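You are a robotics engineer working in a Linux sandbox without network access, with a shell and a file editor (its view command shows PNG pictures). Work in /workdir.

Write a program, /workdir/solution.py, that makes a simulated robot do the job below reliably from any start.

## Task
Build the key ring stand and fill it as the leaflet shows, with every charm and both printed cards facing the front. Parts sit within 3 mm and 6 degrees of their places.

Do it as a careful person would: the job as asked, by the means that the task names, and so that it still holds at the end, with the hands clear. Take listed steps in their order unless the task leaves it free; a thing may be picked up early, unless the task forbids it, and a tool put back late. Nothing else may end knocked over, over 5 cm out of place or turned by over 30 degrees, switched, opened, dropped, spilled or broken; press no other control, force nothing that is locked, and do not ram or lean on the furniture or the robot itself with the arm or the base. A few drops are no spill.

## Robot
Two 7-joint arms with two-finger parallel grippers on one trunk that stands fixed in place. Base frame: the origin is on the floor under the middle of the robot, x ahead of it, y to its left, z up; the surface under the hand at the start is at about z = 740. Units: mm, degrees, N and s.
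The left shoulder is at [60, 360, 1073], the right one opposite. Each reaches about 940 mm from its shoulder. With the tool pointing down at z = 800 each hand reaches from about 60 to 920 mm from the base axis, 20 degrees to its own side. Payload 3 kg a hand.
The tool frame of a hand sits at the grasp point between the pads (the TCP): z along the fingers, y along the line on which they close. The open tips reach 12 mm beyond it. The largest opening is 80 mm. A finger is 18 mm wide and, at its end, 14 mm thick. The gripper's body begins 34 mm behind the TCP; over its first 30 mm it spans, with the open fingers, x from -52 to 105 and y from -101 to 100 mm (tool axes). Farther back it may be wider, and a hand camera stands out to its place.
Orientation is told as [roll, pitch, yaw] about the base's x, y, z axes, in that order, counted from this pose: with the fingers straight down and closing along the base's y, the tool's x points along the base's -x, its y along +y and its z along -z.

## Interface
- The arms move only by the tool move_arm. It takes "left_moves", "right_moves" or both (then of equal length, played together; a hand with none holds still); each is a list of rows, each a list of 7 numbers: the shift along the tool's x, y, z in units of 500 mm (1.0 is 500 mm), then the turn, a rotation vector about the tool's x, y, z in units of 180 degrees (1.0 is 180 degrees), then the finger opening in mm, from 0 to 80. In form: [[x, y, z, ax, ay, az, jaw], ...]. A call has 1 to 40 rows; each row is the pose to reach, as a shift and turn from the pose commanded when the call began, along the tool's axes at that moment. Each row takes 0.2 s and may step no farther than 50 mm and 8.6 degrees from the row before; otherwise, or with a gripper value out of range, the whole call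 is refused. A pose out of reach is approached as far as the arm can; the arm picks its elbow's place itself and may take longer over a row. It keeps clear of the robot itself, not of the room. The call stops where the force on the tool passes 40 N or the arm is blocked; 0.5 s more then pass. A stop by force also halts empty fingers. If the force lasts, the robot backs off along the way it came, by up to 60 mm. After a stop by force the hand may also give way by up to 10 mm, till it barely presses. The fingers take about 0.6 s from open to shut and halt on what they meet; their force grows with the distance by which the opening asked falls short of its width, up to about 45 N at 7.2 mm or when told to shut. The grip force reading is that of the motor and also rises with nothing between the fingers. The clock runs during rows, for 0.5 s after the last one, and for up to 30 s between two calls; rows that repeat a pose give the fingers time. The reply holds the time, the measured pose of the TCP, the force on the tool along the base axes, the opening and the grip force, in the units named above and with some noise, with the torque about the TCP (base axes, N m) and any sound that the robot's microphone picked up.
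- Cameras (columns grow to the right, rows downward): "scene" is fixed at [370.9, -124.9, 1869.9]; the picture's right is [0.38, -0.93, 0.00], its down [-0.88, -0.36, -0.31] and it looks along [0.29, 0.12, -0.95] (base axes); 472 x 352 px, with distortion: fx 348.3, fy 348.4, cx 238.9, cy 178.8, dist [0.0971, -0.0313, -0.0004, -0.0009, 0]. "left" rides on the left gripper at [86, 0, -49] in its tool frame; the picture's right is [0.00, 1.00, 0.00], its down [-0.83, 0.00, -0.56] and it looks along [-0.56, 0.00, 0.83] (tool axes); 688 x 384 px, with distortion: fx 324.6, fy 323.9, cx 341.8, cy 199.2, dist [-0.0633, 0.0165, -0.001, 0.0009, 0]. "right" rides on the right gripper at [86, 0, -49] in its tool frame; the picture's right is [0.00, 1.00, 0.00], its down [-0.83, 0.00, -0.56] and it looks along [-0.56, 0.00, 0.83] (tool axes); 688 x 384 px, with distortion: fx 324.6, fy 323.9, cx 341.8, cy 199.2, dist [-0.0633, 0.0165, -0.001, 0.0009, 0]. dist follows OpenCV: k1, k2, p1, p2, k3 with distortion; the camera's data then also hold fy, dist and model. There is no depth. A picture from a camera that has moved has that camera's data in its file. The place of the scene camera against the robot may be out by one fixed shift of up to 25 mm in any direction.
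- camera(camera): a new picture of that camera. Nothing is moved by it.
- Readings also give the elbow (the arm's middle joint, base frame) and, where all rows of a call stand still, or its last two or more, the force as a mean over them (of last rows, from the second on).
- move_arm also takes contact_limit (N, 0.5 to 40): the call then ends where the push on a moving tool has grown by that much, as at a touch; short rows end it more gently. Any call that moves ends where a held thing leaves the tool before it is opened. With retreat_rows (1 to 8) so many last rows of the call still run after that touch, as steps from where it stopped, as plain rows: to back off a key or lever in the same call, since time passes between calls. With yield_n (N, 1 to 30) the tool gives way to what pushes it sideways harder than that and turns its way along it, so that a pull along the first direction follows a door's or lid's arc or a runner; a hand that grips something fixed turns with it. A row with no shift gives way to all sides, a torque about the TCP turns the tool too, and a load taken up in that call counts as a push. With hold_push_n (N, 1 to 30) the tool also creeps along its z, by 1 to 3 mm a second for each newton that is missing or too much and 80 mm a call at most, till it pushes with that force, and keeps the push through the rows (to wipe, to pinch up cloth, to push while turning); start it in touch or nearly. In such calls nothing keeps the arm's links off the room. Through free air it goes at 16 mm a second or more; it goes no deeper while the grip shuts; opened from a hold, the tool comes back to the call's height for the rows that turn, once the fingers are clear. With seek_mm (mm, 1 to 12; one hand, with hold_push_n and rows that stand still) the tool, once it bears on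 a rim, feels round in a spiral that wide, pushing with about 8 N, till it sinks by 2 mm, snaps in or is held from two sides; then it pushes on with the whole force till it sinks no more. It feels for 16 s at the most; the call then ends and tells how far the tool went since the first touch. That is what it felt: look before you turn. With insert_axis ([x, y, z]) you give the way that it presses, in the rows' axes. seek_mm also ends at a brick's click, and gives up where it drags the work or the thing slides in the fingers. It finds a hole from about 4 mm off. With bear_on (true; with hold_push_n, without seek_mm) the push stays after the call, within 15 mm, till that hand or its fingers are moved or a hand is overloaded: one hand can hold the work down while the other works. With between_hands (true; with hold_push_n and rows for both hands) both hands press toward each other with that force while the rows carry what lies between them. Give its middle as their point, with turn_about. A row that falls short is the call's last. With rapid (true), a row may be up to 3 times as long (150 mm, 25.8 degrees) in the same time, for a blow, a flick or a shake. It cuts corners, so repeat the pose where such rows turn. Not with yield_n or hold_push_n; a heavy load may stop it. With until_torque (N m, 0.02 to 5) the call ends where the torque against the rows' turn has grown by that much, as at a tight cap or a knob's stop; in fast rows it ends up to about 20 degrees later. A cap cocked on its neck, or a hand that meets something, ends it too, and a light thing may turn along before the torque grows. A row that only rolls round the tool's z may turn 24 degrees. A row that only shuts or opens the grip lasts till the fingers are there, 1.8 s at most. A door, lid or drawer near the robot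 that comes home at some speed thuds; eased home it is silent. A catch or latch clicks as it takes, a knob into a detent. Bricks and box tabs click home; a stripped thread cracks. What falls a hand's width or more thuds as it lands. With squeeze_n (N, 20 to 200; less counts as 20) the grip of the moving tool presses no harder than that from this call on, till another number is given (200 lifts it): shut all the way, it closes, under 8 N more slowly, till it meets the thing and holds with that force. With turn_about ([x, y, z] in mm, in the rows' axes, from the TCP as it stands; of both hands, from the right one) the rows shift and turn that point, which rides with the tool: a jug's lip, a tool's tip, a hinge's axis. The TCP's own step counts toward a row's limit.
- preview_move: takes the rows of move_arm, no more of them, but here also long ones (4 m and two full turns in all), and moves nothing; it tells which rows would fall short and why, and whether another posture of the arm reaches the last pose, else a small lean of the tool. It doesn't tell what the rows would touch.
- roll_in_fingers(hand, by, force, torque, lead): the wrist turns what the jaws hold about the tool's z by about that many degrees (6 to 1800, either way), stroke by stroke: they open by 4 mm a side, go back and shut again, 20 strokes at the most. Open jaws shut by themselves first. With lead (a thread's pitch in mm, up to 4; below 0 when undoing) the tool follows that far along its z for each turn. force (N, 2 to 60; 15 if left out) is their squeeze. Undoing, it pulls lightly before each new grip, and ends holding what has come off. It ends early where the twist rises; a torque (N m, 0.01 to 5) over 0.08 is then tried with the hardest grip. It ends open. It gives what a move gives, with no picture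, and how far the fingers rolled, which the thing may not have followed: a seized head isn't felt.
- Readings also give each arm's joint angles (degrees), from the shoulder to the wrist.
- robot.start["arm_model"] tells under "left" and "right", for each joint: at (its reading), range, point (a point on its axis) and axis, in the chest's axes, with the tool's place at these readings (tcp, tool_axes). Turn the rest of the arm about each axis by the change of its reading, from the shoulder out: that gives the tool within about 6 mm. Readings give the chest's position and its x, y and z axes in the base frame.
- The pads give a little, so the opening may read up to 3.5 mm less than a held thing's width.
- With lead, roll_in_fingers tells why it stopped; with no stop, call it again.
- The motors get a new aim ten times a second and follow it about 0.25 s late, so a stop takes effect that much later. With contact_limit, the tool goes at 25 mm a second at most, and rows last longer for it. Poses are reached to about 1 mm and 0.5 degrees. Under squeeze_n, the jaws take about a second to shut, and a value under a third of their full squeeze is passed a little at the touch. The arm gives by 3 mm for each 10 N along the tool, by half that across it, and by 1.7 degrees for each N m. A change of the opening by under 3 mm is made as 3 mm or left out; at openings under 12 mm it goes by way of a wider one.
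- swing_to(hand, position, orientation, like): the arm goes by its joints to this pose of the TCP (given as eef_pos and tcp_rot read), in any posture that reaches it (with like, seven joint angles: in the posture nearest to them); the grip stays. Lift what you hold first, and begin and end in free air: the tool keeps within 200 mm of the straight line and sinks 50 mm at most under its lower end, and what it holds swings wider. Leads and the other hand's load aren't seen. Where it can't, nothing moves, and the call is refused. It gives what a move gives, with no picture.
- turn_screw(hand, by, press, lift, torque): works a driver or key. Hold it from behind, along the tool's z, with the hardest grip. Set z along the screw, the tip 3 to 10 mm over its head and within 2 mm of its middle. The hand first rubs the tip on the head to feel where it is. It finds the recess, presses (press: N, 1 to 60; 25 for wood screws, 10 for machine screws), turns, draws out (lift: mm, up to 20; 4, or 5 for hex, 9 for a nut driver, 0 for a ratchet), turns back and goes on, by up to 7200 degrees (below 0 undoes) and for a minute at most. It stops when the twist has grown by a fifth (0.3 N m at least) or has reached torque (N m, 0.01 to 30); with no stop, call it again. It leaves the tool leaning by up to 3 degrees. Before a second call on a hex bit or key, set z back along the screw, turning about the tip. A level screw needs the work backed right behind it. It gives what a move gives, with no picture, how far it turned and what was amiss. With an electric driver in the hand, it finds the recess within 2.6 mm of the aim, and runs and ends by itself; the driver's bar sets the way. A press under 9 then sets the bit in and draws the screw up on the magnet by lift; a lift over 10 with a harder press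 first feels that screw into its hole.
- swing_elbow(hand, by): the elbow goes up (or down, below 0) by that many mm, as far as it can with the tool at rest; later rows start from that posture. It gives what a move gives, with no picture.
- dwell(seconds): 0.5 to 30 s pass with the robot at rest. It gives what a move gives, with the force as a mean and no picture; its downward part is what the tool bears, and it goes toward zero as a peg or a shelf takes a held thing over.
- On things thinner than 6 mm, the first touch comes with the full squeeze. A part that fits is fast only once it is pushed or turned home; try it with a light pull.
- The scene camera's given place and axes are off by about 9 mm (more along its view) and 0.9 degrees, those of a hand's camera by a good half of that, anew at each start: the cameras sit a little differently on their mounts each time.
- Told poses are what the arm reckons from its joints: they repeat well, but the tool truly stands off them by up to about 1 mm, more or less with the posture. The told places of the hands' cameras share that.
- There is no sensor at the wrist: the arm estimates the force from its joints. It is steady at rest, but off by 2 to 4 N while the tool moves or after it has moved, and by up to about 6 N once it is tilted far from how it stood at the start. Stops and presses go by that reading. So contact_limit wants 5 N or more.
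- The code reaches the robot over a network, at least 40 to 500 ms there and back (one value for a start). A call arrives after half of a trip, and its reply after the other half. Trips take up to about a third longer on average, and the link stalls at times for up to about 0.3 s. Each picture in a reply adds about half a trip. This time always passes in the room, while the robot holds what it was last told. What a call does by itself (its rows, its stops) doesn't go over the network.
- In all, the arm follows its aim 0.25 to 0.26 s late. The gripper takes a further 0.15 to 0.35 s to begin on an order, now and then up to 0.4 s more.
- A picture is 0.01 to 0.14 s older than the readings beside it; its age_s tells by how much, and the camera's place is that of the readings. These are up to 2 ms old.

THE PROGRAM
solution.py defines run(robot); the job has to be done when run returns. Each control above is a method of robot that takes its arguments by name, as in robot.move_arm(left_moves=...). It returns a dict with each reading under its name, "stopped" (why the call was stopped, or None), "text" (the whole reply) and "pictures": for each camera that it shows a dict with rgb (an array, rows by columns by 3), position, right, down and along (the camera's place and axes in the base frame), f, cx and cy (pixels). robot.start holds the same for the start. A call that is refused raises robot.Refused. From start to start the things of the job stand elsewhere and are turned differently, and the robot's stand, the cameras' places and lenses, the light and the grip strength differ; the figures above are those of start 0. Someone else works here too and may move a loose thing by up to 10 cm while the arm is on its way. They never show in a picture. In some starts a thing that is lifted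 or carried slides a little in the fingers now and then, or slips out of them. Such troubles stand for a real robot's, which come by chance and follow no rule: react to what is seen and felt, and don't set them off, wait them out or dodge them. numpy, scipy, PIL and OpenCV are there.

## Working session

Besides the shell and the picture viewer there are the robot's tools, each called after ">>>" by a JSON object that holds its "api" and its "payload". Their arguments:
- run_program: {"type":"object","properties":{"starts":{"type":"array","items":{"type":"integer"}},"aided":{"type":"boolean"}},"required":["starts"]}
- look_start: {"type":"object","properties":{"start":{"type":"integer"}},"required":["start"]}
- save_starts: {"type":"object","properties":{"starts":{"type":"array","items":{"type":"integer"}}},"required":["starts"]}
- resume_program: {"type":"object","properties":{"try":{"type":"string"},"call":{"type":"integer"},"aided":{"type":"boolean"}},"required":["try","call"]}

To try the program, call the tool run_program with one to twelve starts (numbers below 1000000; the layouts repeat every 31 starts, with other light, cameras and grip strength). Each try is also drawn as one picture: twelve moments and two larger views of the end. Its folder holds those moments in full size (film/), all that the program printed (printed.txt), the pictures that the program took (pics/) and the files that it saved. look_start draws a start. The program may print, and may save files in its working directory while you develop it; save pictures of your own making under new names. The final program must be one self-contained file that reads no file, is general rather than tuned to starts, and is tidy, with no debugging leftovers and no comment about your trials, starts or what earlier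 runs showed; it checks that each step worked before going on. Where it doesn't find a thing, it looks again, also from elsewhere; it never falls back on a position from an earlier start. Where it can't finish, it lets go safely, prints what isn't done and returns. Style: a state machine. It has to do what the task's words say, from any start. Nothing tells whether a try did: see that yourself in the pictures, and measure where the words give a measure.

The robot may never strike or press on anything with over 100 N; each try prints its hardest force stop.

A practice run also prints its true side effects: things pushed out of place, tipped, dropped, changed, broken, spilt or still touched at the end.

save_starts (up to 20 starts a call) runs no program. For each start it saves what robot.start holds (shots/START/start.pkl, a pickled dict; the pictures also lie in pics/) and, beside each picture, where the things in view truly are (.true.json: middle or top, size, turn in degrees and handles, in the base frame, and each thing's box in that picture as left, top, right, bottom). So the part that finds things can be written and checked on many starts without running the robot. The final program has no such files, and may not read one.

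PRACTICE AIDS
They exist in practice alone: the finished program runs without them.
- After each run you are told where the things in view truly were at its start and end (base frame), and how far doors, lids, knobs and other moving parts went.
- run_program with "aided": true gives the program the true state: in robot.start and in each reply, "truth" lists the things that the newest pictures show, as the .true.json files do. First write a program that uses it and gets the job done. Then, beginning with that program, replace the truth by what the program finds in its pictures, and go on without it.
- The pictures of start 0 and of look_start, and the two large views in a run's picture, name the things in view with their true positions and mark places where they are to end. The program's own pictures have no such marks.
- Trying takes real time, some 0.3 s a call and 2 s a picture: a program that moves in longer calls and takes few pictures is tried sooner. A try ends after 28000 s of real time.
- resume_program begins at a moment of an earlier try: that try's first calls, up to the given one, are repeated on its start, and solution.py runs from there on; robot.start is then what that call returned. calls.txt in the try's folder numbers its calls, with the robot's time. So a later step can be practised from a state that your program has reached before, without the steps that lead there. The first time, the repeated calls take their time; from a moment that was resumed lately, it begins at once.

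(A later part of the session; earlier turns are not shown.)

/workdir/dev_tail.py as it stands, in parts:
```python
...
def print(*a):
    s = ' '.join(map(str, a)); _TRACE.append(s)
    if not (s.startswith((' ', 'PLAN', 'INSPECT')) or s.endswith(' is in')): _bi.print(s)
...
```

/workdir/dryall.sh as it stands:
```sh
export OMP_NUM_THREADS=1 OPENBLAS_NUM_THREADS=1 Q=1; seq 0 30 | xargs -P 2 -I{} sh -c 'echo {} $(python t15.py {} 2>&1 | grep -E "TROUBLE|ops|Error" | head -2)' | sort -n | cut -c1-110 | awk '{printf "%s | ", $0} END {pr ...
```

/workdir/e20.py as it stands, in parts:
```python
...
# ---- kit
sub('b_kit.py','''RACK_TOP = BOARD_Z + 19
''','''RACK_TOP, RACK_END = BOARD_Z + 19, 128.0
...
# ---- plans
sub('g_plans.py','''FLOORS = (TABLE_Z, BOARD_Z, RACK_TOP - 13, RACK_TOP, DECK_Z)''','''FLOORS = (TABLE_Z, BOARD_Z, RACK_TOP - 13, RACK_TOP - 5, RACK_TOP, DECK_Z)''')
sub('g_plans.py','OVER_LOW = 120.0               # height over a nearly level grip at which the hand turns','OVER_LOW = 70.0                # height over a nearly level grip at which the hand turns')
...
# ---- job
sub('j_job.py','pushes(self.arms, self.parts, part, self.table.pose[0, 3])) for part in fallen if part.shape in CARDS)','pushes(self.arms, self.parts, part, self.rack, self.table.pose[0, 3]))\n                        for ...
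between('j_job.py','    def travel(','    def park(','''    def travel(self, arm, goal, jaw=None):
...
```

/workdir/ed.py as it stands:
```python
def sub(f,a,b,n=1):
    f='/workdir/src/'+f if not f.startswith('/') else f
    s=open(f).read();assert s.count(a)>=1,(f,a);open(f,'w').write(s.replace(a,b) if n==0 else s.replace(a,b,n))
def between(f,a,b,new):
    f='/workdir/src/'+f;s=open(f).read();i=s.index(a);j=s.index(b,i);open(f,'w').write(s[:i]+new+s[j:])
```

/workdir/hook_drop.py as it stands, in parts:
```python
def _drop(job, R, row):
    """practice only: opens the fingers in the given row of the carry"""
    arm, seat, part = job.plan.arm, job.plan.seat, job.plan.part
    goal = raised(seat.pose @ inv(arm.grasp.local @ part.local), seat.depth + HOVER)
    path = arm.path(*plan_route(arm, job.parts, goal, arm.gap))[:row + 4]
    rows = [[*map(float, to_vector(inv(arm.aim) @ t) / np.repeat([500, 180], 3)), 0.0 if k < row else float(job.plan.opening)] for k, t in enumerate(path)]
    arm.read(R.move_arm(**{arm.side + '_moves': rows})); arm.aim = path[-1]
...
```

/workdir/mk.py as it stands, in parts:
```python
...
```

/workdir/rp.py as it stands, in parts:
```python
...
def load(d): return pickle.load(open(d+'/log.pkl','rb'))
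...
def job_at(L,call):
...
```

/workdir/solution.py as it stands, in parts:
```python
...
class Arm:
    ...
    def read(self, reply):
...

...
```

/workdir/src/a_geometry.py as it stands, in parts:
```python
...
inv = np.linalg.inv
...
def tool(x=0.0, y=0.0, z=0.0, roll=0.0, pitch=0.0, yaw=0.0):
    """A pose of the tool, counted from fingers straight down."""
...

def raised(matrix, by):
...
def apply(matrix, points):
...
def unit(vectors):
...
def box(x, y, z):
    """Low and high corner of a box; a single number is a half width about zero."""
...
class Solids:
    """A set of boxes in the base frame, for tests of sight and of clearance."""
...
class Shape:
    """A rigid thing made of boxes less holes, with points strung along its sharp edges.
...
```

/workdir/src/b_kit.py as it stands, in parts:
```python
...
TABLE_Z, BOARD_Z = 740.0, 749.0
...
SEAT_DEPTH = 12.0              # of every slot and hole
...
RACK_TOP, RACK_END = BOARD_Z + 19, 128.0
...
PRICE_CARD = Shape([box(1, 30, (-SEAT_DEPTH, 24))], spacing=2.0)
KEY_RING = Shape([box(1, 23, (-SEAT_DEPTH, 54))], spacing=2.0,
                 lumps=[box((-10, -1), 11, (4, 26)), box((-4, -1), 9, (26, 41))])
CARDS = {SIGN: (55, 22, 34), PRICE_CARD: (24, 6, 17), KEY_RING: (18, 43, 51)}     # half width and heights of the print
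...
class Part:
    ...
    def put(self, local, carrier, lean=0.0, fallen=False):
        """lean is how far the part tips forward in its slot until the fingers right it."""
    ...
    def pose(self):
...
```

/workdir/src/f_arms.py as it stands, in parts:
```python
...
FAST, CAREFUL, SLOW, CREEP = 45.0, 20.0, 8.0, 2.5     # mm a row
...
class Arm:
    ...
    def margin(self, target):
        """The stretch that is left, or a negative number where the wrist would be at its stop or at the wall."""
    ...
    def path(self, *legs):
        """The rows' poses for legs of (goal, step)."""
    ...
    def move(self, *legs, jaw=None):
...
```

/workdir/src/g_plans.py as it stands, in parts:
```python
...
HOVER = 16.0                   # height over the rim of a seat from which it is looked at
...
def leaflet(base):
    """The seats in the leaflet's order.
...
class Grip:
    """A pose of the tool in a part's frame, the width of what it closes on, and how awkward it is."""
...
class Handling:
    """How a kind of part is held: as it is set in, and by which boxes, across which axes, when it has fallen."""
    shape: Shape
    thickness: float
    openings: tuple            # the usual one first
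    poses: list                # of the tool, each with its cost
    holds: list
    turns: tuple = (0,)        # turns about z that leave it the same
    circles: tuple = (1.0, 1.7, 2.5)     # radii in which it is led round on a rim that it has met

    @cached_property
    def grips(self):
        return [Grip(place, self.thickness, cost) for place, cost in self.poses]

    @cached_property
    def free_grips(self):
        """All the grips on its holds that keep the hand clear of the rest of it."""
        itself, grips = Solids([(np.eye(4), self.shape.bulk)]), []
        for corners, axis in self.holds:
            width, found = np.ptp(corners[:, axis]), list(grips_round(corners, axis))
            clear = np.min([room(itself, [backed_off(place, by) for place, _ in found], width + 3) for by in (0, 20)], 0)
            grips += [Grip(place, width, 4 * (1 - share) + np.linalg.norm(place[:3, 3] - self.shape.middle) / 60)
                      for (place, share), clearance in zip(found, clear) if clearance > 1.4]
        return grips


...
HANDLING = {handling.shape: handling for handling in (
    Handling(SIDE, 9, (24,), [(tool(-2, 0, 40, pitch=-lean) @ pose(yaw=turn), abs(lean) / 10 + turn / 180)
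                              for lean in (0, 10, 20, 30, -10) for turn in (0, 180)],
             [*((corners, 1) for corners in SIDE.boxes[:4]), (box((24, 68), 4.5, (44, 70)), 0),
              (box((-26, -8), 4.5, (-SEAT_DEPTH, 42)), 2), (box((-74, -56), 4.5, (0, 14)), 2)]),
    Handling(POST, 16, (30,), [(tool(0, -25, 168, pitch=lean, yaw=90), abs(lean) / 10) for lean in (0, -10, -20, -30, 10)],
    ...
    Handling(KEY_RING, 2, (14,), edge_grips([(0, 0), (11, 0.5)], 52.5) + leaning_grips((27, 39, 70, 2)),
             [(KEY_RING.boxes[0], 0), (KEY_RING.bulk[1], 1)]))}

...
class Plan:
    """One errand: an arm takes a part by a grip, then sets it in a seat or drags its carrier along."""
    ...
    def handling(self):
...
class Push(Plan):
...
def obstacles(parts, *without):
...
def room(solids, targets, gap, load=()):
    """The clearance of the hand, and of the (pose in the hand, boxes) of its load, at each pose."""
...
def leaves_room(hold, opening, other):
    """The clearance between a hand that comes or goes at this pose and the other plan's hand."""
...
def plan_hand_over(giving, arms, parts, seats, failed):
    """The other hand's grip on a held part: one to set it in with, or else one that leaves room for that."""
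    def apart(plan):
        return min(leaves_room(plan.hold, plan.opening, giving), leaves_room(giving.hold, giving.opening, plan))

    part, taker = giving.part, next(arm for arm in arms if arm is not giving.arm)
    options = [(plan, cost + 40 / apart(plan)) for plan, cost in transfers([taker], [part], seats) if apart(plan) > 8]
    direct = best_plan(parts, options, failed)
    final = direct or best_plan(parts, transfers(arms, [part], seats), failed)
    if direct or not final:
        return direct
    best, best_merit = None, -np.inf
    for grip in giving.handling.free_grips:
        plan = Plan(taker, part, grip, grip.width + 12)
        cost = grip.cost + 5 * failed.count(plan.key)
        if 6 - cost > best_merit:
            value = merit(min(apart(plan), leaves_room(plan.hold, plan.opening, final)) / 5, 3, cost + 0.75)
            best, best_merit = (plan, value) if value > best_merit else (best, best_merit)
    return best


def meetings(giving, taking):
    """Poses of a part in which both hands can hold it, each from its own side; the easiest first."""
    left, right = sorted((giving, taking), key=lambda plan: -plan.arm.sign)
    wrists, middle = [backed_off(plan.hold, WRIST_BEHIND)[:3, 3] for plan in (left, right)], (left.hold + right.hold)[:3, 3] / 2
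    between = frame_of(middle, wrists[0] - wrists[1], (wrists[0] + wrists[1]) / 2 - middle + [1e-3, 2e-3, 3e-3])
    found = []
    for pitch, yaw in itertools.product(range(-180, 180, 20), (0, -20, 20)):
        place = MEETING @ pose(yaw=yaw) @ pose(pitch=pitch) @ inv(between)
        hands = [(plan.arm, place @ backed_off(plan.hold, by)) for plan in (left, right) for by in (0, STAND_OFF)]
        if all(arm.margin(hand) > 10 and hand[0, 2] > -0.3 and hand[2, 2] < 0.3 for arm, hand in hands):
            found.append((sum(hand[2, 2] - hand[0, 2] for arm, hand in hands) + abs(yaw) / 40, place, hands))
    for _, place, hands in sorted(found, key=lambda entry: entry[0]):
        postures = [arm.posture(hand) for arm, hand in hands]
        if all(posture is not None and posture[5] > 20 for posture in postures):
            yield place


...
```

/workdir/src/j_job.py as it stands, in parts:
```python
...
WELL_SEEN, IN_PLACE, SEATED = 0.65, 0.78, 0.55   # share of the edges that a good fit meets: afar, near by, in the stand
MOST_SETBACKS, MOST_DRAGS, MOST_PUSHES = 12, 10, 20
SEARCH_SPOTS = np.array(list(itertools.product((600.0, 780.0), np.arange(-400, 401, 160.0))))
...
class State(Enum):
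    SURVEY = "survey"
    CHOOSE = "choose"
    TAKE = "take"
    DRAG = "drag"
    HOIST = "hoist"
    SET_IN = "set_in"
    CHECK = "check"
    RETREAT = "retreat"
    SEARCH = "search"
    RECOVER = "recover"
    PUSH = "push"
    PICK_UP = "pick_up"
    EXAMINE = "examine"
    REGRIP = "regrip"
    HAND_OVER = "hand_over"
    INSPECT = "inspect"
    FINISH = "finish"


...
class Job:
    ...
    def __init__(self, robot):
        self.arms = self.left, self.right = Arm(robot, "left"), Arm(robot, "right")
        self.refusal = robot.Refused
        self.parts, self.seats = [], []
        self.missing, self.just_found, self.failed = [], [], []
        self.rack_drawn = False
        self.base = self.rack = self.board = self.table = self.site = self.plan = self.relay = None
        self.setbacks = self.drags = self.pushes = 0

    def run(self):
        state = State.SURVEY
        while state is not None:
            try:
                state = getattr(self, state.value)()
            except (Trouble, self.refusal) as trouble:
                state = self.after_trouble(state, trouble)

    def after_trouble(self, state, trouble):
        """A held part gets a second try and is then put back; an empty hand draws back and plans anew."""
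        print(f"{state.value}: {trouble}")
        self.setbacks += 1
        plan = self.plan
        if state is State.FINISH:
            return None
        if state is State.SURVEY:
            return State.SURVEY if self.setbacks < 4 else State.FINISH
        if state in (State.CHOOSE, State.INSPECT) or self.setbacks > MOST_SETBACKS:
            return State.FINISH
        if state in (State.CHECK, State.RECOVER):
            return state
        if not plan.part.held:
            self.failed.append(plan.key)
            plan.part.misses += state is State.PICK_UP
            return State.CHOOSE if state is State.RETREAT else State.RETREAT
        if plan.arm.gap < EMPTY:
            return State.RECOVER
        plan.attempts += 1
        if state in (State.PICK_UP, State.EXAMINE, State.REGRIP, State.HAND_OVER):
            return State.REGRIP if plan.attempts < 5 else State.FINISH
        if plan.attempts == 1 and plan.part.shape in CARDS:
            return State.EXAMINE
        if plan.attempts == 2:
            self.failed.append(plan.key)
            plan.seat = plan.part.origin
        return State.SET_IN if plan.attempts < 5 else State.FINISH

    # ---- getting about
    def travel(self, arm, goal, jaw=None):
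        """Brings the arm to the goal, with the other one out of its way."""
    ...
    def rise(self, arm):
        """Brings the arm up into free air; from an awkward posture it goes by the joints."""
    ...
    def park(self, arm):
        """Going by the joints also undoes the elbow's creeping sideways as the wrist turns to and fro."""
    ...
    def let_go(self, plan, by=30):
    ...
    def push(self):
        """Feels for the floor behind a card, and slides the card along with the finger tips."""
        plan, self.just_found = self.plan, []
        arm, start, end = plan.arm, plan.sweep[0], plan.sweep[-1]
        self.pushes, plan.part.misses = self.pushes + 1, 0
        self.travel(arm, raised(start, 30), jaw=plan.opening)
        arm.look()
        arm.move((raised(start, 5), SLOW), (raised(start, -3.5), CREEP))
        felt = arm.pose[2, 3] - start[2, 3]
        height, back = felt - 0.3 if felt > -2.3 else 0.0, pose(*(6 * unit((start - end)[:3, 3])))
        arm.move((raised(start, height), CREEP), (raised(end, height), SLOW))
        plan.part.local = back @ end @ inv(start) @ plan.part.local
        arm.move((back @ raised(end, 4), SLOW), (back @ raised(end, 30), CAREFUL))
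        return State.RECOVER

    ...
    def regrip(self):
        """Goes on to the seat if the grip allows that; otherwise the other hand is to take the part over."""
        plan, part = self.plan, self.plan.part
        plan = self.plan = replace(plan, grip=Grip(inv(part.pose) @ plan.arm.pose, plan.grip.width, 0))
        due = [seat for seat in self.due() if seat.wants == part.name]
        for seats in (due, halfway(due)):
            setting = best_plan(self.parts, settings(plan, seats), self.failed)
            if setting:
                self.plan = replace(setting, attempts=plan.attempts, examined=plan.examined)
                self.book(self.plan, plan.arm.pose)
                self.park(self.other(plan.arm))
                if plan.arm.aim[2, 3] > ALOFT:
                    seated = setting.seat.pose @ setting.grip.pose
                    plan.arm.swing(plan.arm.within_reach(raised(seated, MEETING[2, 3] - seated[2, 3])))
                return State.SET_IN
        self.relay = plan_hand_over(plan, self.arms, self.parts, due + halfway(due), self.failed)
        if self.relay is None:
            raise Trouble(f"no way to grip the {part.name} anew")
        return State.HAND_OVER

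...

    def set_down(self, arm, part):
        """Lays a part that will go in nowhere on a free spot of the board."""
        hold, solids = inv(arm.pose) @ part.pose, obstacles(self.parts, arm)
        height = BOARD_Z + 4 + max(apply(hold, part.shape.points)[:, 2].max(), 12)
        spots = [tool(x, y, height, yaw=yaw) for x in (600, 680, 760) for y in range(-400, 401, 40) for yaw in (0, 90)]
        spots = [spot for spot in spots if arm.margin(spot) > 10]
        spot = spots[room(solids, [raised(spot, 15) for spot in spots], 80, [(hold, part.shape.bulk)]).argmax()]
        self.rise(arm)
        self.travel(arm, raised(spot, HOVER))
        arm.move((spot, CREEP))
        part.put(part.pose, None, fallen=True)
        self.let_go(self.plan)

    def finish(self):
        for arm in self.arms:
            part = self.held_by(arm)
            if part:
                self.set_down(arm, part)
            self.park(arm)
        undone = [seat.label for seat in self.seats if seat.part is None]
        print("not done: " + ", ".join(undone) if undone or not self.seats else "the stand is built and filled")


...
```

```bash
cd /workdir && python - <<'E'
from ed import *
sub('b_kit.py','''KEY_RING = Shape([box(1, 23, (-SEAT_DEPTH, 54))], spacing=2.0,
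                 lumps=[box((-10, -1), 11, (4, 26)), box((-4, -1), 9, (26, 41))])''',
'''KEY_RING = Shape([box(1, 23, (-SEAT_DEPTH, 54))], lumps=[box((-10, -1), 11, (4, 26))], spacing=2.0)     # with its charm''')
sub('g_plans.py','''    circles: tuple = (1.0, 1.7, 2.5)     # radii in which it is led round on a rim that it has met
''','''    circles: tuple = (1.0, 1.7, 2.5)     # radii in which it is led round on a rim that it has met
    knob_grips: tuple = ()
''')
sub('g_plans.py','''        itself, grips = Solids([(np.eye(4), self.shape.bulk)]), []
''','''        itself, grips = Solids([(np.eye(4), self.shape.bulk)]), list(self.knob_grips)
''')
sub('g_plans.py','''             [(KEY_RING.boxes[0], 0), (KEY_RING.bulk[1], 1)]))}''',
'''             [(KEY_RING.boxes[0], 0)],
             knob_grips=[Grip(pose(-15, 0, 15, roll=angle) @ pose(pitch=90), 22, 2 + abs(angle) / 90)
                         for angle in range(-180, 180, 10)]))}''')
between('g_plans.py','''    best, best_merit = None, -np.inf
    for grip in giving.handling.free_grips:''','def meetings','''    best, best_merit = None, -np.inf
    for grip in giving.handling.free_grips:
        plan = Plan(taker, part, grip, grip.width + 12)
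        cost = grip.cost + 5 * failed.count(plan.key)
        if 14 - cost > best_merit and apart(plan) > 4:
            value = min(apart(plan), 18) / 3 + np.clip(leaves_room(plan.hold, plan.opening, final), 0, 16) / 2 - cost
            best, best_merit = (plan, value) if value > best_merit else (best, best_merit)
    return best


''')
sub('g_plans.py','if apart(plan) > 8]','if apart(plan) > 6]')
sub('j_job.py','''        height, back = felt - 0.3 if felt > -2.3 else 0.0, pose(*(6 * unit((start - end)[:3, 3])))
''','''        skim = 0.6 if start[2, 3] > RACK_TOP - 4 else -0.3     # tips that rub on the rack would take it along
        height, back = felt + skim if felt > -2.3 else 0.0, pose(*(6 * unit((start - end)[:3, 3])))
''')
E
python - <<'E'
import sys;sys.path.insert(0,'/workdir')
from rp import *
for g in HANDLING[KEY_RING].free_grips[:36:9]: print(g.pose[:3,3],'z',g.pose[:3,2],'x',g.pose[:3,0],g.cost)
E
python t51.py | head -12; cat hook_drop.py | tail -12
```

```text
[-15.   0.  15.] z [ 1.  0. -0.] x [ 0. -0.  1.] 4.0
[-15.   0.  15.] z [1. 0. 0.] x [ 0. -1. -0.] 3.0
[-15.   0.  15.] z [1. 0. 0.] x [ 0.  0. -1.] 2.0
[-15.   0.  15.] z [ 1. -0.  0.] x [ 0.  1. -0.] 3.0
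State.TAKE [[-0.   1.   0.   0. ]
 [ 1.   0.   0.   0. ]
 [ 0.   0.  -1.  52.5]
 [ 0.   0.   0.   1. ]]
    print('DROPPED', part.name, 'row', row, 'at', path[min(row + 1, len(path) - 1)][:3, 3].round())
    raise Stopped('artificial drop')
def _HOOK(job, R):
    rng = np.random.default_rng(_SEED + int(R.start['left_eef_pos'][0] * 10))
    inner = job.set_in; dropped = []
    which = _WHICH(rng)
    def set_in():
        part = job.plan.part
        if part in dropped or not which(part, len(dropped)): return inner()
        dropped.append(part)
        _drop(job, R, int(rng.integers(*_ROWS)))
    job.set_in = set_inTraceback (most recent call last):
  File "/workdir/t51.py", line 4, in <module>
    print(job.pick_up());print(job.examine())
          ~~~~~~~~~~~^^
  File "/workdir/src/j_job.py", line 634, in pick_up
    self.close_on(plan, target)
    ~~~~~~~~~~~~~^^^^^^^^^^^^^^
  File "/workdir/src/j_job.py", line 387, in close_on
    raise Trouble(f"the fingers did not close on the {plan.part.name}")
devlib.Trouble: the fingers did not close on the blue
```

```bash
cd /workdir && python - <<'E'
from ed import *
sub('g_plans.py','''             knob_grips=[Grip(pose(-15, 0, 15, roll=angle) @ pose(pitch=90), 22, 2 + abs(angle) / 90)
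                         for angle in range(-180, 180, 10)]))}''','''             knob_grips=[Grip(pose(-15, 0, 15, roll=angle) @ pose(z=aside, pitch=90), 22, 2 + abs(angle) / 90 + abs(aside) / 4)
                         for angle in range(-180, 180, 10) for aside in (0, -5, 5)]))}''')
E
python t51.py 2>&1| head -22
```

```text
State.TAKE [[-0.   1.   0.   0. ]
 [ 1.   0.   0.   0. ]
 [ 0.   0.  -1.  52.5]
 [ 0.   0.   0.   1. ]]
Traceback (most recent call last):
  File "/workdir/t51.py", line 4, in <module>
    print(job.pick_up());print(job.examine())
          ~~~~~~~~~~~^^
  File "/workdir/src/j_job.py", line 634, in pick_up
    self.close_on(plan, target)
    ~~~~~~~~~~~~~^^^^^^^^^^^^^^
  File "/workdir/src/j_job.py", line 387, in close_on
    raise Trouble(f"the fingers did not close on the {plan.part.name}")
devlib.Trouble: the fingers did not close on the blue
```

```bash
cd /workdir && cat > t56.py <<'E'
from rp import *
L=load('runs/040_start113');job=job_at(L,718)
part=[p for p in job.parts if p.fallen][0]
solids=obstacles(job.parts,part);print(job.left.wall,part.pose.round(2))
for g in HANDLING[KEY_RING].free_grips[:108]:
    T=part.pose@g.pose
    r=room(solids,[T],27)[0]
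    if r>0: print(g.pose[:3,3],g.pose[:3,0],round(r,1),round(job.left.margin(T)), room(solids,[T],34)[0].round(1))
E
python t56.py | head -50
```

```text
580.0 [[  0.     0.98  -0.22 648.23]
 [ -0.    -0.22  -0.98 493.65]
 [ -1.     0.    -0.   741.73]
 [  0.     0.     0.     1.  ]]
[-15.   0.  15.] [ 0. -0.  1.] 4.6 -100 4.6
[-15.  -0.  20.] [ 0. -0.  1.] 4.6 -100 4.6
[-15.   0.  10.] [ 0. -0.  1.] 4.6 -100 4.6
[-15.   0.  15.] [ 0.   -0.17  0.98] 4.6 -100 4.6
[-15.    -0.87  19.92] [ 0.   -0.17  0.98] 4.6 -100 4.6
[-15.     0.87  10.08] [ 0.   -0.17  0.98] 4.6 -100 4.6
[-15.   0.  15.] [ 0.   -0.34  0.94] 4.6 -100 4.6
[-15.    -1.71  19.7 ] [ 0.   -0.34  0.94] 4.6 -100 4.6
[-15.     1.71  10.3 ] [ 0.   -0.34  0.94] 4.6 -100 4.6
[-15.   0.  15.] [ 0.   -0.5   0.87] 4.6 -100 4.6
[-15.    -2.5   19.33] [ 0.   -0.5   0.87] 4.6 -100 4.6
[-15.     2.5   10.67] [ 0.   -0.5   0.87] 4.6 -100 4.6
[-15.   0.  15.] [ 0.   -0.64  0.77] 4.6 -100 4.6
[-15.    -3.21  18.83] [ 0.   -0.64  0.77] 4.6 -100 3.2
[-15.     3.21  11.17] [ 0.   -0.64  0.77] 2.6 -100 2.6
[-15.   0.  15.] [ 0.   -0.77  0.64] 0.1 -100 0.1
[-15.    -3.83  18.21] [ 0.   -0.77  0.64] 2.3 -100 1.0
[-15.     4.92  15.87] [ 0.   -0.98 -0.17] 0.6 -100 0.6
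[-15.   0.  15.] [ 0.   -0.94 -0.34] 2.9 -100 1.2
[-15.    -4.7   13.29] [ 0.   -0.94 -0.34] 0.2 -100 0.2
[-15.     4.7   16.71] [ 0.   -0.94 -0.34] 3.0 -100 -0.4
[-15.   0.  15.] [ 0.   -0.87 -0.5 ] 4.6 -100 2.0
[-15.    -4.33  12.5 ] [ 0.   -0.87 -0.5 ] 4.6 -100 3.7
[-15.     4.33  17.5 ] [ 0.   -0.87 -0.5 ] 2.6 -100 -0.4
[-15.   0.  15.] [ 0.   -0.77 -0.64] 4.6 -100 3.6
[-15.    -3.83  11.79] [ 0.   -0.77 -0.64] 4.6 -100 3.9
[-15.     3.83  18.21] [ 0.   -0.77 -0.64] 3.3 -100 0.5
[-15.   0.  15.] [ 0.   -0.64 -0.77] 1.1 -100 1.1
[-15.     3.21  18.83] [ 0.   -0.64 -0.77] 4.6 -100 2.5
[-15.     2.5   19.33] [ 0.   -0.5  -0.87] 1.2 -100 1.0
[-15.     0.87  19.92] [ 0.   -0.17 -0.98] 0.3 -100 0.3
[-15.   0.  20.] [ 0.  0. -1.] 0.3 -100 0.3
[-15.    -0.87  19.92] [ 0.    0.17 -0.98] 3.4 -100 3.4
[-15.   0.  15.] [ 0.    0.34 -0.94] 4.6 -100 4.6
[-15.     1.71  10.3 ] [ 0.    0.34 -0.94] 1.1 -100 1.1
[-15.    -1.71  19.7 ] [ 0.    0.34 -0.94] 4.6 -100 4.6
[-15.   0.  15.] [ 0.    0.5  -0.87] 4.6 -100 4.6
[-15.     2.5   10.67] [ 0.    0.5  -0.87] 4.6 -100 4.6
[-15.    -2.5   19.33] [ 0.    0.5  -0.87] 4.6 -100 4.6
[-15.   0.  15.] [ 0.    0.64 -0.77] 4.6 -100 4.6
[-15.     3.21  11.17] [ 0.    0.64 -0.77] 4.6 -100 4.6
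[-15.    -3.21  18.83] [ 0.    0.64 -0.77] 4.6 -100 3.2
[-15.   0.  15.] [ 0.    0.77 -0.64] 3.3 -100 3.3
[-15.     3.83  11.79] [ 0.    0.77 -0.64] 1.0 -100 1.0
[-15.    -3.83  18.21] [ 0.    0.77 -0.64] 3.6 -100 1.0
[-15.    -4.33  17.5 ] [ 0.    0.87 -0.5 ] 1.2 -100 -0.3
```

```bash
cd /workdir && sed -i 's/for aside in (0, -5, 5)\]/for aside in (0, -5.5, 5.5)]/' src/g_plans.py && python t51.py 2>&1| head -12
python - <<'E'
import sys;sys.path.insert(0,'/workdir')
from ed import *
sub('j_job.py','''    HAND_OVER = "hand_over"
''','''    HAND_OVER = "hand_over"
    SET_DOWN = "set_down"
''')
sub('j_job.py','''        if state in (State.CHOOSE, State.INSPECT) or self.setbacks > MOST_SETBACKS:
            return State.FINISH
''','''        if state in (State.CHOOSE, State.INSPECT) or self.setbacks > MOST_SETBACKS:
            return State.FINISH
''')
sub('j_job.py','''            return State.REGRIP if plan.attempts < 5 else State.FINISH
''','''            return State.REGRIP if plan.attempts < 3 else State.SET_DOWN
''')
sub('j_job.py','''        return State.SET_IN if plan.attempts < 5 else State.FINISH
''','''        return State.SET_IN if plan.attempts < 5 else State.SET_DOWN
''')
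between('j_job.py','    def set_down(self, arm, part):','        undone = ','''    def set_down(self):
        """Lays a part that is held in a way that leads nowhere on a free spot, to take it anew from there."""
        arm, part = self.plan.arm, self.plan.part
        hold, solids = inv(arm.pose) @ part.pose, obstacles(self.parts, arm)
        height = BOARD_Z + 4 + max(apply(hold, part.shape.points)[:, 2].max(), 12)
        spots = [tool(x, y, height, yaw=yaw) for x in range(540, 800, 20) for y in range(-400, 401, 40) for yaw in (0, 90)]
        spots = [spot for spot in spots if arm.margin(spot) > 10]
        spot = spots[room(solids, [raised(spot, 15) for spot in spots], 80, [(hold, part.shape.bulk)]).argmax()]
        self.rise(arm)
        self.travel(arm, raised(spot, HOVER))
        arm.move((spot, CREEP))
        part.put(part.pose, None, fallen=True)
        self.let_go(self.plan)
        return State.RECOVER

    def finish(self):
        if self.plan and self.plan.part.held:
            self.set_down()
        for arm in self.arms:
            self.park(arm)
''')
sub('j_job.py','''        if self.relay is None:
''','''        if self.relay is None or len(self.failed) > MOST_FAILURES:
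''')
sub('j_job.py','MOST_SETBACKS, MOST_DRAGS, MOST_PUSHES = 12, 10, 20','MOST_SETBACKS, MOST_FAILURES, MOST_DRAGS, MOST_PUSHES = 15, 30, 10, 20')
E
grep -n "def finish" -A12 src/j_job.py
```

```text
State.PICK_UP [[  0.    0.    1.  -15. ]
 [ -0.   -1.    0.   -0. ]
 [  1.   -0.   -0.   20.5]
 [  0.    0.    0.    1. ]]
State.EXAMINE
State.REGRIP
[[ -0.42  -0.     0.91 -17.23]
 [  0.    -1.    -0.     0.08]
 [  0.91   0.     0.42  16.07]
 [  0.     0.     0.     1.  ]]
final ('left', 'blue key ring in row 1')
Plan(arm=<devlib.Arm object at 0x7f8cd8d78cd0>, part=<devlib.Part object at 0x7f8cd90dd910>, grip=Grip(pose=array([[ 0.  ,  1.  ,  0.  ,  0.  ],
734:    def finish(self):
735-        if self.plan and self.plan.part.held:
736-            self.set_down()
737-        for arm in self.arms:
738-            self.park(arm)
739-        undone = [seat.label for seat in self.seats if seat.part is None]
740-        print("not done: " + ", ".join(undone) if undone or not self.seats else "the stand is built and filled")
741-
742-
743-def run(robot):
744-    Job(robot).run()
```

```bash
cd /workdir && python - <<'E'
from ed import *
sub('j_job.py','''        spots = [tool(x, y, height, yaw=yaw) for x in range(540, 800, 20) for y in range(-400, 401, 40) for yaw in (0, 90)]
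''','''        spots = [self.board.pose @ tool(x, y, height, yaw=yaw)
                 for x in range(-110, 111, 20) for y in range(-380, 381, 40) for yaw in (0, 90)]
''')
sub('j_job.py','height = BOARD_Z + 4 + max(','height = 4 + max(')
sub('j_job.py','''        undone = [seat.label for seat in self.seats if seat.part is None]
        print("not done: " + ", ".join(undone) if undone or not self.seats else "the stand is built and filled")
''','')
sub('j_job.py','''                state = self.after_trouble(state, trouble)
''','''                state = self.after_trouble(state, trouble)
        undone = [seat.label for seat in self.seats or leaflet(None) if seat.part is None]
        print("not done: " + ", ".join(undone) if undone else "the stand is built and filled")
''')
sub('j_job.py','''        if state is State.FINISH:
            return None
''','''        if state is State.FINISH:
            self.tries_to_leave += 1
            return State.FINISH if self.tries_to_leave < 3 else None
''')
sub('j_job.py','self.setbacks = self.drags = self.pushes = 0','self.setbacks = self.drags = self.pushes = self.tries_to_leave = 0')
sub('j_job.py','if state in (State.PICK_UP, State.EXAMINE, State.REGRIP, State.HAND_OVER):','if state in (State.PICK_UP, State.EXAMINE, State.REGRIP, State.HAND_OVER, State.SET_DOWN):')
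E
bash dryall.sh
```

```text
0 ops 25  [2.81 6.2 ] | 1 ops 26  [2.81 8.15] | 2 ops 26  [2.81 4.48] | 3 ops 27  [ 2.81 -100. ] | 4 ops 25  [2.81 6.08] | 5 ops 26  [ 2.81 12.3 ] | 6 ops 25  [2.81 5.9 ] | 7 ops 25  [2.81 6.12] | 8 ops 27  [ 2.81 -100. ] | 9 ops 25  [2.81 6.1 ] | 10 ops 25  [2.81 5.97] | 11 ops 25  [2.81 5.94] | 12 ops 26  [2.81 4.18] | 13 ops 27  [2.81 5.18] | 14 ops 25  [2.81 5.94] | 15 ops 25  [2.81 5.98] | 16 ops 26  [2.81 5.07] | 17 ops 27  [2.81 4.69] | 18 ops 27  [2.81 5.47] | 19 ops 27  [2.81 4.32] | 20 ops 25  [2.81 5.89] | 21 ops 25  [2.81 5.88] | 22 ops 25  [2.81 5.94] | 23 ops 25  [2.81 6.19] | 24 ops 25  [2.81 5.85] | 25 ops 27  [2.81 6.82] | 26 ops 25  [2.81 6. ] | 27 ops 25  [2.81 6.07] | 28 ops 25  [2.81 5.81] | 29 ops 25  [2.81 5.78] | 30 ops 25  [2.81 5.93] | 
```

```bash
cd /workdir && python mk.py && python -c "import ast;ast.parse(open('solution.py').read())"
```

```text
(no output)
```

>>> {"api": "run_program", "payload": {"starts": [118,120,121,122,123,140]}}

```text
start 118: the program ran to its end; ended at 1622 s after 818 calls; force stops 0; side effects: none; picture: runs/041_start118/film.png
truly, at the start (base frame, mm): key ring stand base middle [729.0, -55.0, 759.0], turned 87.0 degrees; stepped side middle [845.0, -230.0, 802.0], turned -90.0 degrees; stepped side middle [845.0, -300.0, 802.0], turned -90.0 degrees; slotted rail middle [622.0, -325.0, 761.0], turned -90.0 degrees; slotted rail middle [679.0, -325.0, 761.0], turned -90.0 degrees; slotted rail middle [736.0, -325.0, 761.0], turned -90.0 degrees; carded pig key ring middle [709.0, 238.0, 791.0], turned -90.0 degrees; carded pig key ring middle [634.0, 302.0, 791.0], turned -90.0 degrees; carded pig key ring middle [784.0, 366.0, 791.0], turned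 -90.0 degrees; carded bear key ring middle [634.0, 174.0, 791.0], turned -90.0 degrees; carded bear key ring middle [784.0, 238.0, 791.0], turned -90.0 degrees; carded bear key ring middle [709.0, 366.0, 791.0], turned -90.0 degrees; carded cat key ring middle [634.0, 366.0, 791.0], turned -90.0 degrees; carded cat key ring middle [709.0, 174.0, 791.0], turned -90.0 degrees; carded cat key ring middle [784.0, 302.0, 791.0], turned -90.0 degrees; carded frog key ring middle [709.0, 302.0, 791.0], turned -90.0 degrees
truly, at the end (base frame, mm): key ring stand base middle [695.0, -7.0, 759.0], turned -90.0 degrees; stepped side middle [694.0, 78.0, 802.0], turned -90.0 degrees; stepped side middle [695.0, -92.0, 802.0], turned -90.0 degrees; slotted rail middle [646.0, -8.0, 795.0], turned -90.0 degrees; slotted rail middle [694.0, -7.0, 823.0], turned -90.0 degrees; slotted rail middle [742.0, -7.0, 851.0], turned -90.0 degrees; carded pig key ring middle [735.0, 79.0, 885.0], turned -90.0 degrees; carded pig key ring middle [639.0, 78.0, 829.0], turned -90.0 degrees; carded pig key ring middle [688.0, 79.0, 857.0], turned -90.0 degrees; carded bear key ring middle [641.0, 20.0, 829.0], turned -90.0 degrees; carded bear key ring middle [737.0, 21.0, 885.0], turned -90.0 degrees; carded bear key ring middle [689.0, 22.0, 857.0], turned -90.0 degrees; carded cat key ring middle [640.0, -37.0, 829.0], turned -90.0 degrees; carded cat key ring middle [688.0, -35.0, 857.0], turned -90.0 degrees; carded cat key ring middle [736.0, -35.0, 885.0], turned -90.0 degrees; carded frog key ring middle [737.0, -92.0, 885.0], turned -90.0 degrees
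set_in: the yellow key ring in row 2 does not go in
set_in: stopped in row 7 (left hand): the held thing left the tool; the commanded pose is now the measured one
FOUND yellow fallen [708. 465. 749.] x [-0.19 -0.   -0.98] z [ 0.97  0.16 -0.19]
pick_up: the fingers did not close on the yellow
FOUND yellow fallen [708. 465. 750.] x [ 0.2  -0.02  0.98] z [-0.97 -0.15  0.2 ]
FOUND yellow fallen [581. 462. 748.] x [ 0.19 -0.03  0.98] z [-0.98 -0.01  0.19]
the stand is built and filled
END 1622.0

start 120: the program ran to its end; ended at 752 s after 484 calls; force stops 0; side effects: none; picture: runs/041_start120/film.png
truly, at the start (base frame, mm): key ring stand base middle [735.0, -30.0, 759.0], turned -90.0 degrees; stepped side middle [795.0, -230.0, 802.0], turned -90.0 degrees; stepped side middle [795.0, -300.0, 802.0], turned -90.0 degrees; slotted rail middle [577.0, -282.0, 761.0], turned -84.0 degrees; slotted rail middle [629.0, -325.0, 761.0], turned -90.0 degrees; slotted rail middle [686.0, -325.0, 761.0], turned -90.0 degrees; carded pig key ring middle [659.0, 238.0, 791.0], turned -90.0 degrees; carded pig key ring middle [584.0, 302.0, 791.0], turned -90.0 degrees; carded pig key ring middle [734.0, 366.0, 791.0], turned -90.0 degrees; carded bear key ring middle [584.0, 174.0, 791.0], turned -90.0 degrees; carded bear key ring middle [734.0, 238.0, 791.0], turned -90.0 degrees; carded bear key ring middle [659.0, 366.0, 791.0], turned -90.0 degrees; carded cat key ring middle [584.0, 366.0, 791.0], turned -90.0 degrees; carded cat key ring middle [659.0, 174.0, 791.0], turned -90.0 degrees; carded cat key ring middle [734.0, 302.0, 791.0], turned -90.0 degrees; carded frog key ring middle [659.0, 302.0, 791.0], turned -90.0 degrees
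truly, at the end (base frame, mm): key ring stand base middle [666.0, -7.0, 759.0], turned -92.0 degrees; stepped side middle [663.0, -92.0, 802.0], turned -92.0 degrees; stepped side middle [669.0, 78.0, 802.0], turned -92.0 degrees; slotted rail middle [666.0, -6.0, 823.0], turned 88.0 degrees; slotted rail middle [714.0, -8.0, 851.0], turned -92.0 degrees; slotted rail middle [618.0, -5.0, 795.0], turned -92.0 degrees; carded pig key ring middle [711.0, 77.0, 885.0], turned -92.0 degrees; carded pig key ring middle [615.0, 81.0, 829.0], turned -92.0 degrees; carded pig key ring middle [664.0, 79.0, 857.0], turned -92.0 degrees; carded bear key ring middle [612.0, 24.0, 829.0], turned -92.0 degrees; carded bear key ring middle [708.0, 21.0, 885.0], turned -92.0 degrees; carded bear key ring middle [660.0, 23.0, 857.0], turned -92.0 degrees; carded cat key ring middle [610.0, -33.0, 829.0], turned -92.0 degrees; carded cat key ring middle [658.0, -34.0, 857.0], turned -92.0 degrees; carded cat key ring middle [706.0, -36.0, 885.0], turned -92.0 degrees; carded frog key ring middle [704.0, -93.0, 885.0], turned -92.0 degrees
the stand is built and filled
END 752.4

start 121: the program ran to its end; ended at 811 s after 512 calls; force stops 0; side effects: none; picture: runs/041_start121/film.png
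truly, at the start (base frame, mm): key ring stand base middle [735.0, -26.0, 759.0], turned -90.0 degrees; stepped side middle [794.0, -226.0, 802.0], turned -90.0 degrees; stepped side middle [794.0, -296.0, 802.0], turned -90.0 degrees; slotted rail middle [571.0, -320.0, 761.0], turned -90.0 degrees; slotted rail middle [628.0, -320.0, 761.0], turned -90.0 degrees; slotted rail middle [685.0, -320.0, 761.0], turned -90.0 degrees; carded pig key ring middle [660.0, 243.0, 791.0], turned -90.0 degrees; carded pig key ring middle [585.0, 307.0, 791.0], turned -90.0 degrees; carded pig key ring middle [735.0, 370.0, 791.0], turned -90.0 degrees; carded bear key ring middle [584.0, 179.0, 791.0], turned -90.0 degrees; carded bear key ring middle [735.0, 242.0, 791.0], turned -90.0 degrees; carded bear key ring middle [660.0, 371.0, 791.0], turned -90.0 degrees; carded cat key ring middle [585.0, 371.0, 791.0], turned -90.0 degrees; carded cat key ring middle [660.0, 179.0, 791.0], turned -90.0 degrees; carded cat key ring middle [735.0, 306.0, 791.0], turned -90.0 degrees; carded frog key ring middle [660.0, 307.0, 791.0], turned -90.0 degrees
truly, at the end (base frame, mm): key ring stand base middle [669.0, -1.0, 759.0], turned -93.0 degrees; stepped side middle [665.0, -86.0, 802.0], turned -93.0 degrees; stepped side middle [673.0, 84.0, 802.0], turned -93.0 degrees; slotted rail middle [621.0, 1.0, 795.0], turned 87.0 degrees; slotted rail middle [669.0, -1.0, 823.0], turned -93.0 degrees; slotted rail middle [717.0, -3.0, 851.0], turned -93.0 degrees; carded pig key ring middle [714.0, 83.0, 885.0], turned -93.0 degrees; carded pig key ring middle [618.0, 88.0, 829.0], turned -93.0 degrees; carded pig key ring middle [667.0, 84.0, 857.0], turned -93.0 degrees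; carded bear key ring middle [617.0, 31.0, 829.0], turned -93.0 degrees; carded bear key ring middle [711.0, 25.0, 885.0], turned -93.0 degrees; carded bear key ring middle [664.0, 28.0, 857.0], turned -93.0 degrees; carded cat key ring middle [614.0, -26.0, 829.0], turned -93.0 degrees; carded cat key ring middle [661.0, -29.0, 857.0], turned -93.0 degrees; carded cat key ring middle [709.0, -31.0, 885.0], turned -93.0 degrees; carded frog key ring middle [707.0, -89.0, 885.0], turned -93.0 degrees
survey: the base is not to be seen
the stand is built and filled
END 811.0

start 122: the program ran to its end; ended at 1111 s after 607 calls; force stops 0; side effects: none; picture: runs/041_start122/film.png
truly, at the start (base frame, mm): key ring stand base middle [735.0, -30.0, 759.0], turned -90.0 degrees; stepped side middle [795.0, -230.0, 802.0], turned -90.0 degrees; stepped side middle [795.0, -300.0, 802.0], turned -90.0 degrees; slotted rail middle [570.0, -253.0, 761.0], turned 97.0 degrees; slotted rail middle [629.0, -325.0, 761.0], turned -90.0 degrees; slotted rail middle [686.0, -325.0, 761.0], turned -90.0 degrees; carded pig key ring middle [659.0, 238.0, 791.0], turned -90.0 degrees; carded pig key ring middle [584.0, 302.0, 791.0], turned -90.0 degrees; carded pig key ring middle [734.0, 366.0, 791.0], turned -90.0 degrees; carded bear key ring middle [584.0, 174.0, 791.0], turned -90.0 degrees; carded bear key ring middle [734.0, 238.0, 791.0], turned -90.0 degrees; carded bear key ring middle [659.0, 366.0, 791.0], turned -90.0 degrees; carded cat key ring middle [584.0, 366.0, 791.0], turned -90.0 degrees; carded cat key ring middle [659.0, 174.0, 791.0], turned -90.0 degrees; carded cat key ring middle [734.0, 302.0, 791.0], turned -90.0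 degrees; carded frog key ring middle [659.0, 302.0, 791.0], turned -90.0 degrees
truly, at the end (base frame, mm): key ring stand base middle [693.0, -5.0, 759.0], turned -91.0 degrees; stepped side middle [692.0, -90.0, 802.0], turned -91.0 degrees; stepped side middle [695.0, 80.0, 802.0], turned -91.0 degrees; slotted rail middle [645.0, -5.0, 795.0], turned 89.0 degrees; slotted rail middle [693.0, -5.0, 823.0], turned -91.0 degrees; slotted rail middle [741.0, -6.0, 851.0], turned -91.0 degrees; carded pig key ring middle [738.0, 80.0, 885.0], turned -91.0 degrees; carded pig key ring middle [641.0, 80.0, 829.0], turned -91.0 degrees; carded pig key ring middle [693.0, 81.0, 857.0], turned -91.0 degrees; carded bear key ring middle [639.0, 24.0, 829.0], turned -91.0 degrees; carded bear key ring middle [735.0, 23.0, 885.0], turned -91.0 degrees; carded bear key ring middle [687.0, 24.0, 857.0], turned -91.0 degrees; carded cat key ring middle [638.0, -33.0, 829.0], turned -91.0 degrees; carded cat key ring middle [686.0, -33.0, 857.0], turned -91.0 degrees; carded cat key ring middle [734.0, -35.0, 885.0], turned -91.0 degrees; carded frog key ring middle [733.0, -91.0, 885.0], turned -91.0 degrees
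set_in: the white key ring in row 2 does not go in
the stand is built and filled
END 1110.5

start 123: the program ran to its end; ended at 830 s after 485 calls; force stops 0; side effects: none; picture: runs/041_start123/film.png
truly, at the start (base frame, mm): key ring stand base middle [735.0, -30.0, 759.0], turned -90.0 degrees; stepped side middle [795.0, -230.0, 802.0], turned -90.0 degrees; stepped side middle [795.0, -300.0, 802.0], turned -90.0 degrees; slotted rail middle [564.0, -306.0, 761.0], turned -100.0 degrees; slotted rail middle [629.0, -325.0, 761.0], turned -90.0 degrees; slotted rail middle [686.0, -325.0, 761.0], turned -90.0 degrees; carded pig key ring middle [659.0, 238.0, 791.0], turned -90.0 degrees; carded pig key ring middle [584.0, 302.0, 791.0], turned -90.0 degrees; carded pig key ring middle [734.0, 366.0, 791.0], turned -90.0 degrees; carded bear key ring middle [584.0, 174.0, 791.0], turned -90.0 degrees; carded bear key ring middle [734.0, 238.0, 791.0], turned -90.0 degrees; carded bear key ring middle [659.0, 366.0, 791.0], turned -90.0 degrees; carded cat key ring middle [584.0, 366.0, 791.0], turned -90.0 degrees; carded cat key ring middle [659.0, 174.0, 791.0], turned -90.0 degrees; carded cat key ring middle [734.0, 302.0, 791.0], turned -90.0 degrees; carded frog key ring middle [659.0, 302.0, 791.0], turned -90.0 degrees
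truly, at the end (base frame, mm): key ring stand base middle [667.0, -6.0, 759.0], turned -93.0 degrees; stepped side middle [663.0, -91.0, 802.0], turned -92.0 degrees; stepped side middle [670.0, 79.0, 802.0], turned -92.0 degrees; slotted rail middle [619.0, -4.0, 795.0], turned -93.0 degrees; slotted rail middle [667.0, -6.0, 823.0], turned -92.0 degrees; slotted rail middle [715.0, -9.0, 851.0], turned -92.0 degrees; carded pig key ring middle [713.0, 77.0, 885.0], turned -92.0 degrees; carded pig key ring middle [616.0, 82.0, 829.0], turned -93.0 degrees; carded pig key ring middle [664.0, 79.0, 857.0], turned -92.0 degrees; carded bear key ring middle [613.0, 25.0, 829.0], turned -93.0 degrees; carded bear key ring middle [709.0, 20.0, 885.0], turned -92.0 degrees; carded bear key ring middle [662.0, 22.0, 857.0], turned -92.0 degrees; carded cat key ring middle [612.0, -31.0, 829.0], turned -93.0 degrees; carded cat key ring middle [659.0, -35.0, 857.0], turned -92.0 degrees; carded cat key ring middle [707.0, -38.0, 885.0], turned -92.0 degrees; carded frog key ring middle [705.0, -93.0, 885.0], turned -92.0 degrees
the stand is built and filled
END 829.5

start 140: the program ran to its end; ended at 1176 s after 595 calls; force stops 0; side effects: none; picture: runs/041_start140/film.png
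truly, at the start (base frame, mm): key ring stand base middle [735.0, -30.0, 759.0], turned -90.0 degrees; stepped side middle [795.0, -230.0, 802.0], turned -90.0 degrees; stepped side middle [795.0, -300.0, 802.0], turned -90.0 degrees; slotted rail middle [564.0, -216.0, 761.0], turned -97.0 degrees; slotted rail middle [633.0, -359.0, 761.0], turned 93.0 degrees; slotted rail middle [686.0, -325.0, 761.0], turned -90.0 degrees; carded pig key ring middle [659.0, 238.0, 791.0], turned -90.0 degrees; carded pig key ring middle [584.0, 302.0, 791.0], turned -90.0 degrees; carded pig key ring middle [734.0, 366.0, 791.0], turned -90.0 degrees; carded bear key ring middle [584.0, 174.0, 791.0], turned -90.0 degrees; carded bear key ring middle [734.0, 238.0, 791.0], turned -90.0 degrees; carded bear key ring middle [659.0, 366.0, 791.0], turned -90.0 degrees; carded cat key ring middle [584.0, 366.0, 791.0], turned -90.0 degrees; carded cat key ring middle [659.0, 174.0, 791.0], turned -90.0 degrees; carded cat key ring middle [734.0, 302.0, 791.0], turned -90.0 degrees; carded frog key ring middle [659.0, 302.0, 791.0], turned -90.0 degrees
truly, at the end (base frame, mm): key ring stand base middle [709.0, -2.0, 759.0], turned -92.0 degrees; stepped side middle [707.0, -88.0, 802.0], turned -92.0 degrees; stepped side middle [712.0, 82.0, 802.0], turned -92.0 degrees; slotted rail middle [661.0, -1.0, 795.0], turned -92.0 degrees; slotted rail middle [709.0, -3.0, 823.0], turned 88.0 degrees; slotted rail middle [757.0, -4.0, 851.0], turned -92.0 degrees; carded pig key ring middle [753.0, 82.0, 885.0], turned -92.0 degrees; carded pig key ring middle [658.0, 85.0, 829.0], turned -92.0 degrees; carded pig key ring middle [706.0, 82.0, 857.0], turned -92.0 degrees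; carded bear key ring middle [655.0, 28.0, 829.0], turned -92.0 degrees; carded bear key ring middle [751.0, 24.0, 885.0], turned -92.0 degrees; carded bear key ring middle [704.0, 25.0, 857.0], turned -92.0 degrees; carded cat key ring middle [654.0, -29.0, 829.0], turned -92.0 degrees; carded cat key ring middle [750.0, -31.0, 885.0], turned -92.0 degrees; carded cat key ring middle [702.0, -31.0, 857.0], turned -92.0 degrees; carded frog key ring middle [748.0, -89.0, 885.0], turned -92.0 degrees
take: stopped in row 5 (right hand): the held thing left the tool; the commanded pose is now the measured one
FOUND rail fallen [ 628. -359.  761.] x [-1.   -0.08 -0.  ] z [-0.  0.  1.]
the stand is built and filled
END 1176.2
```

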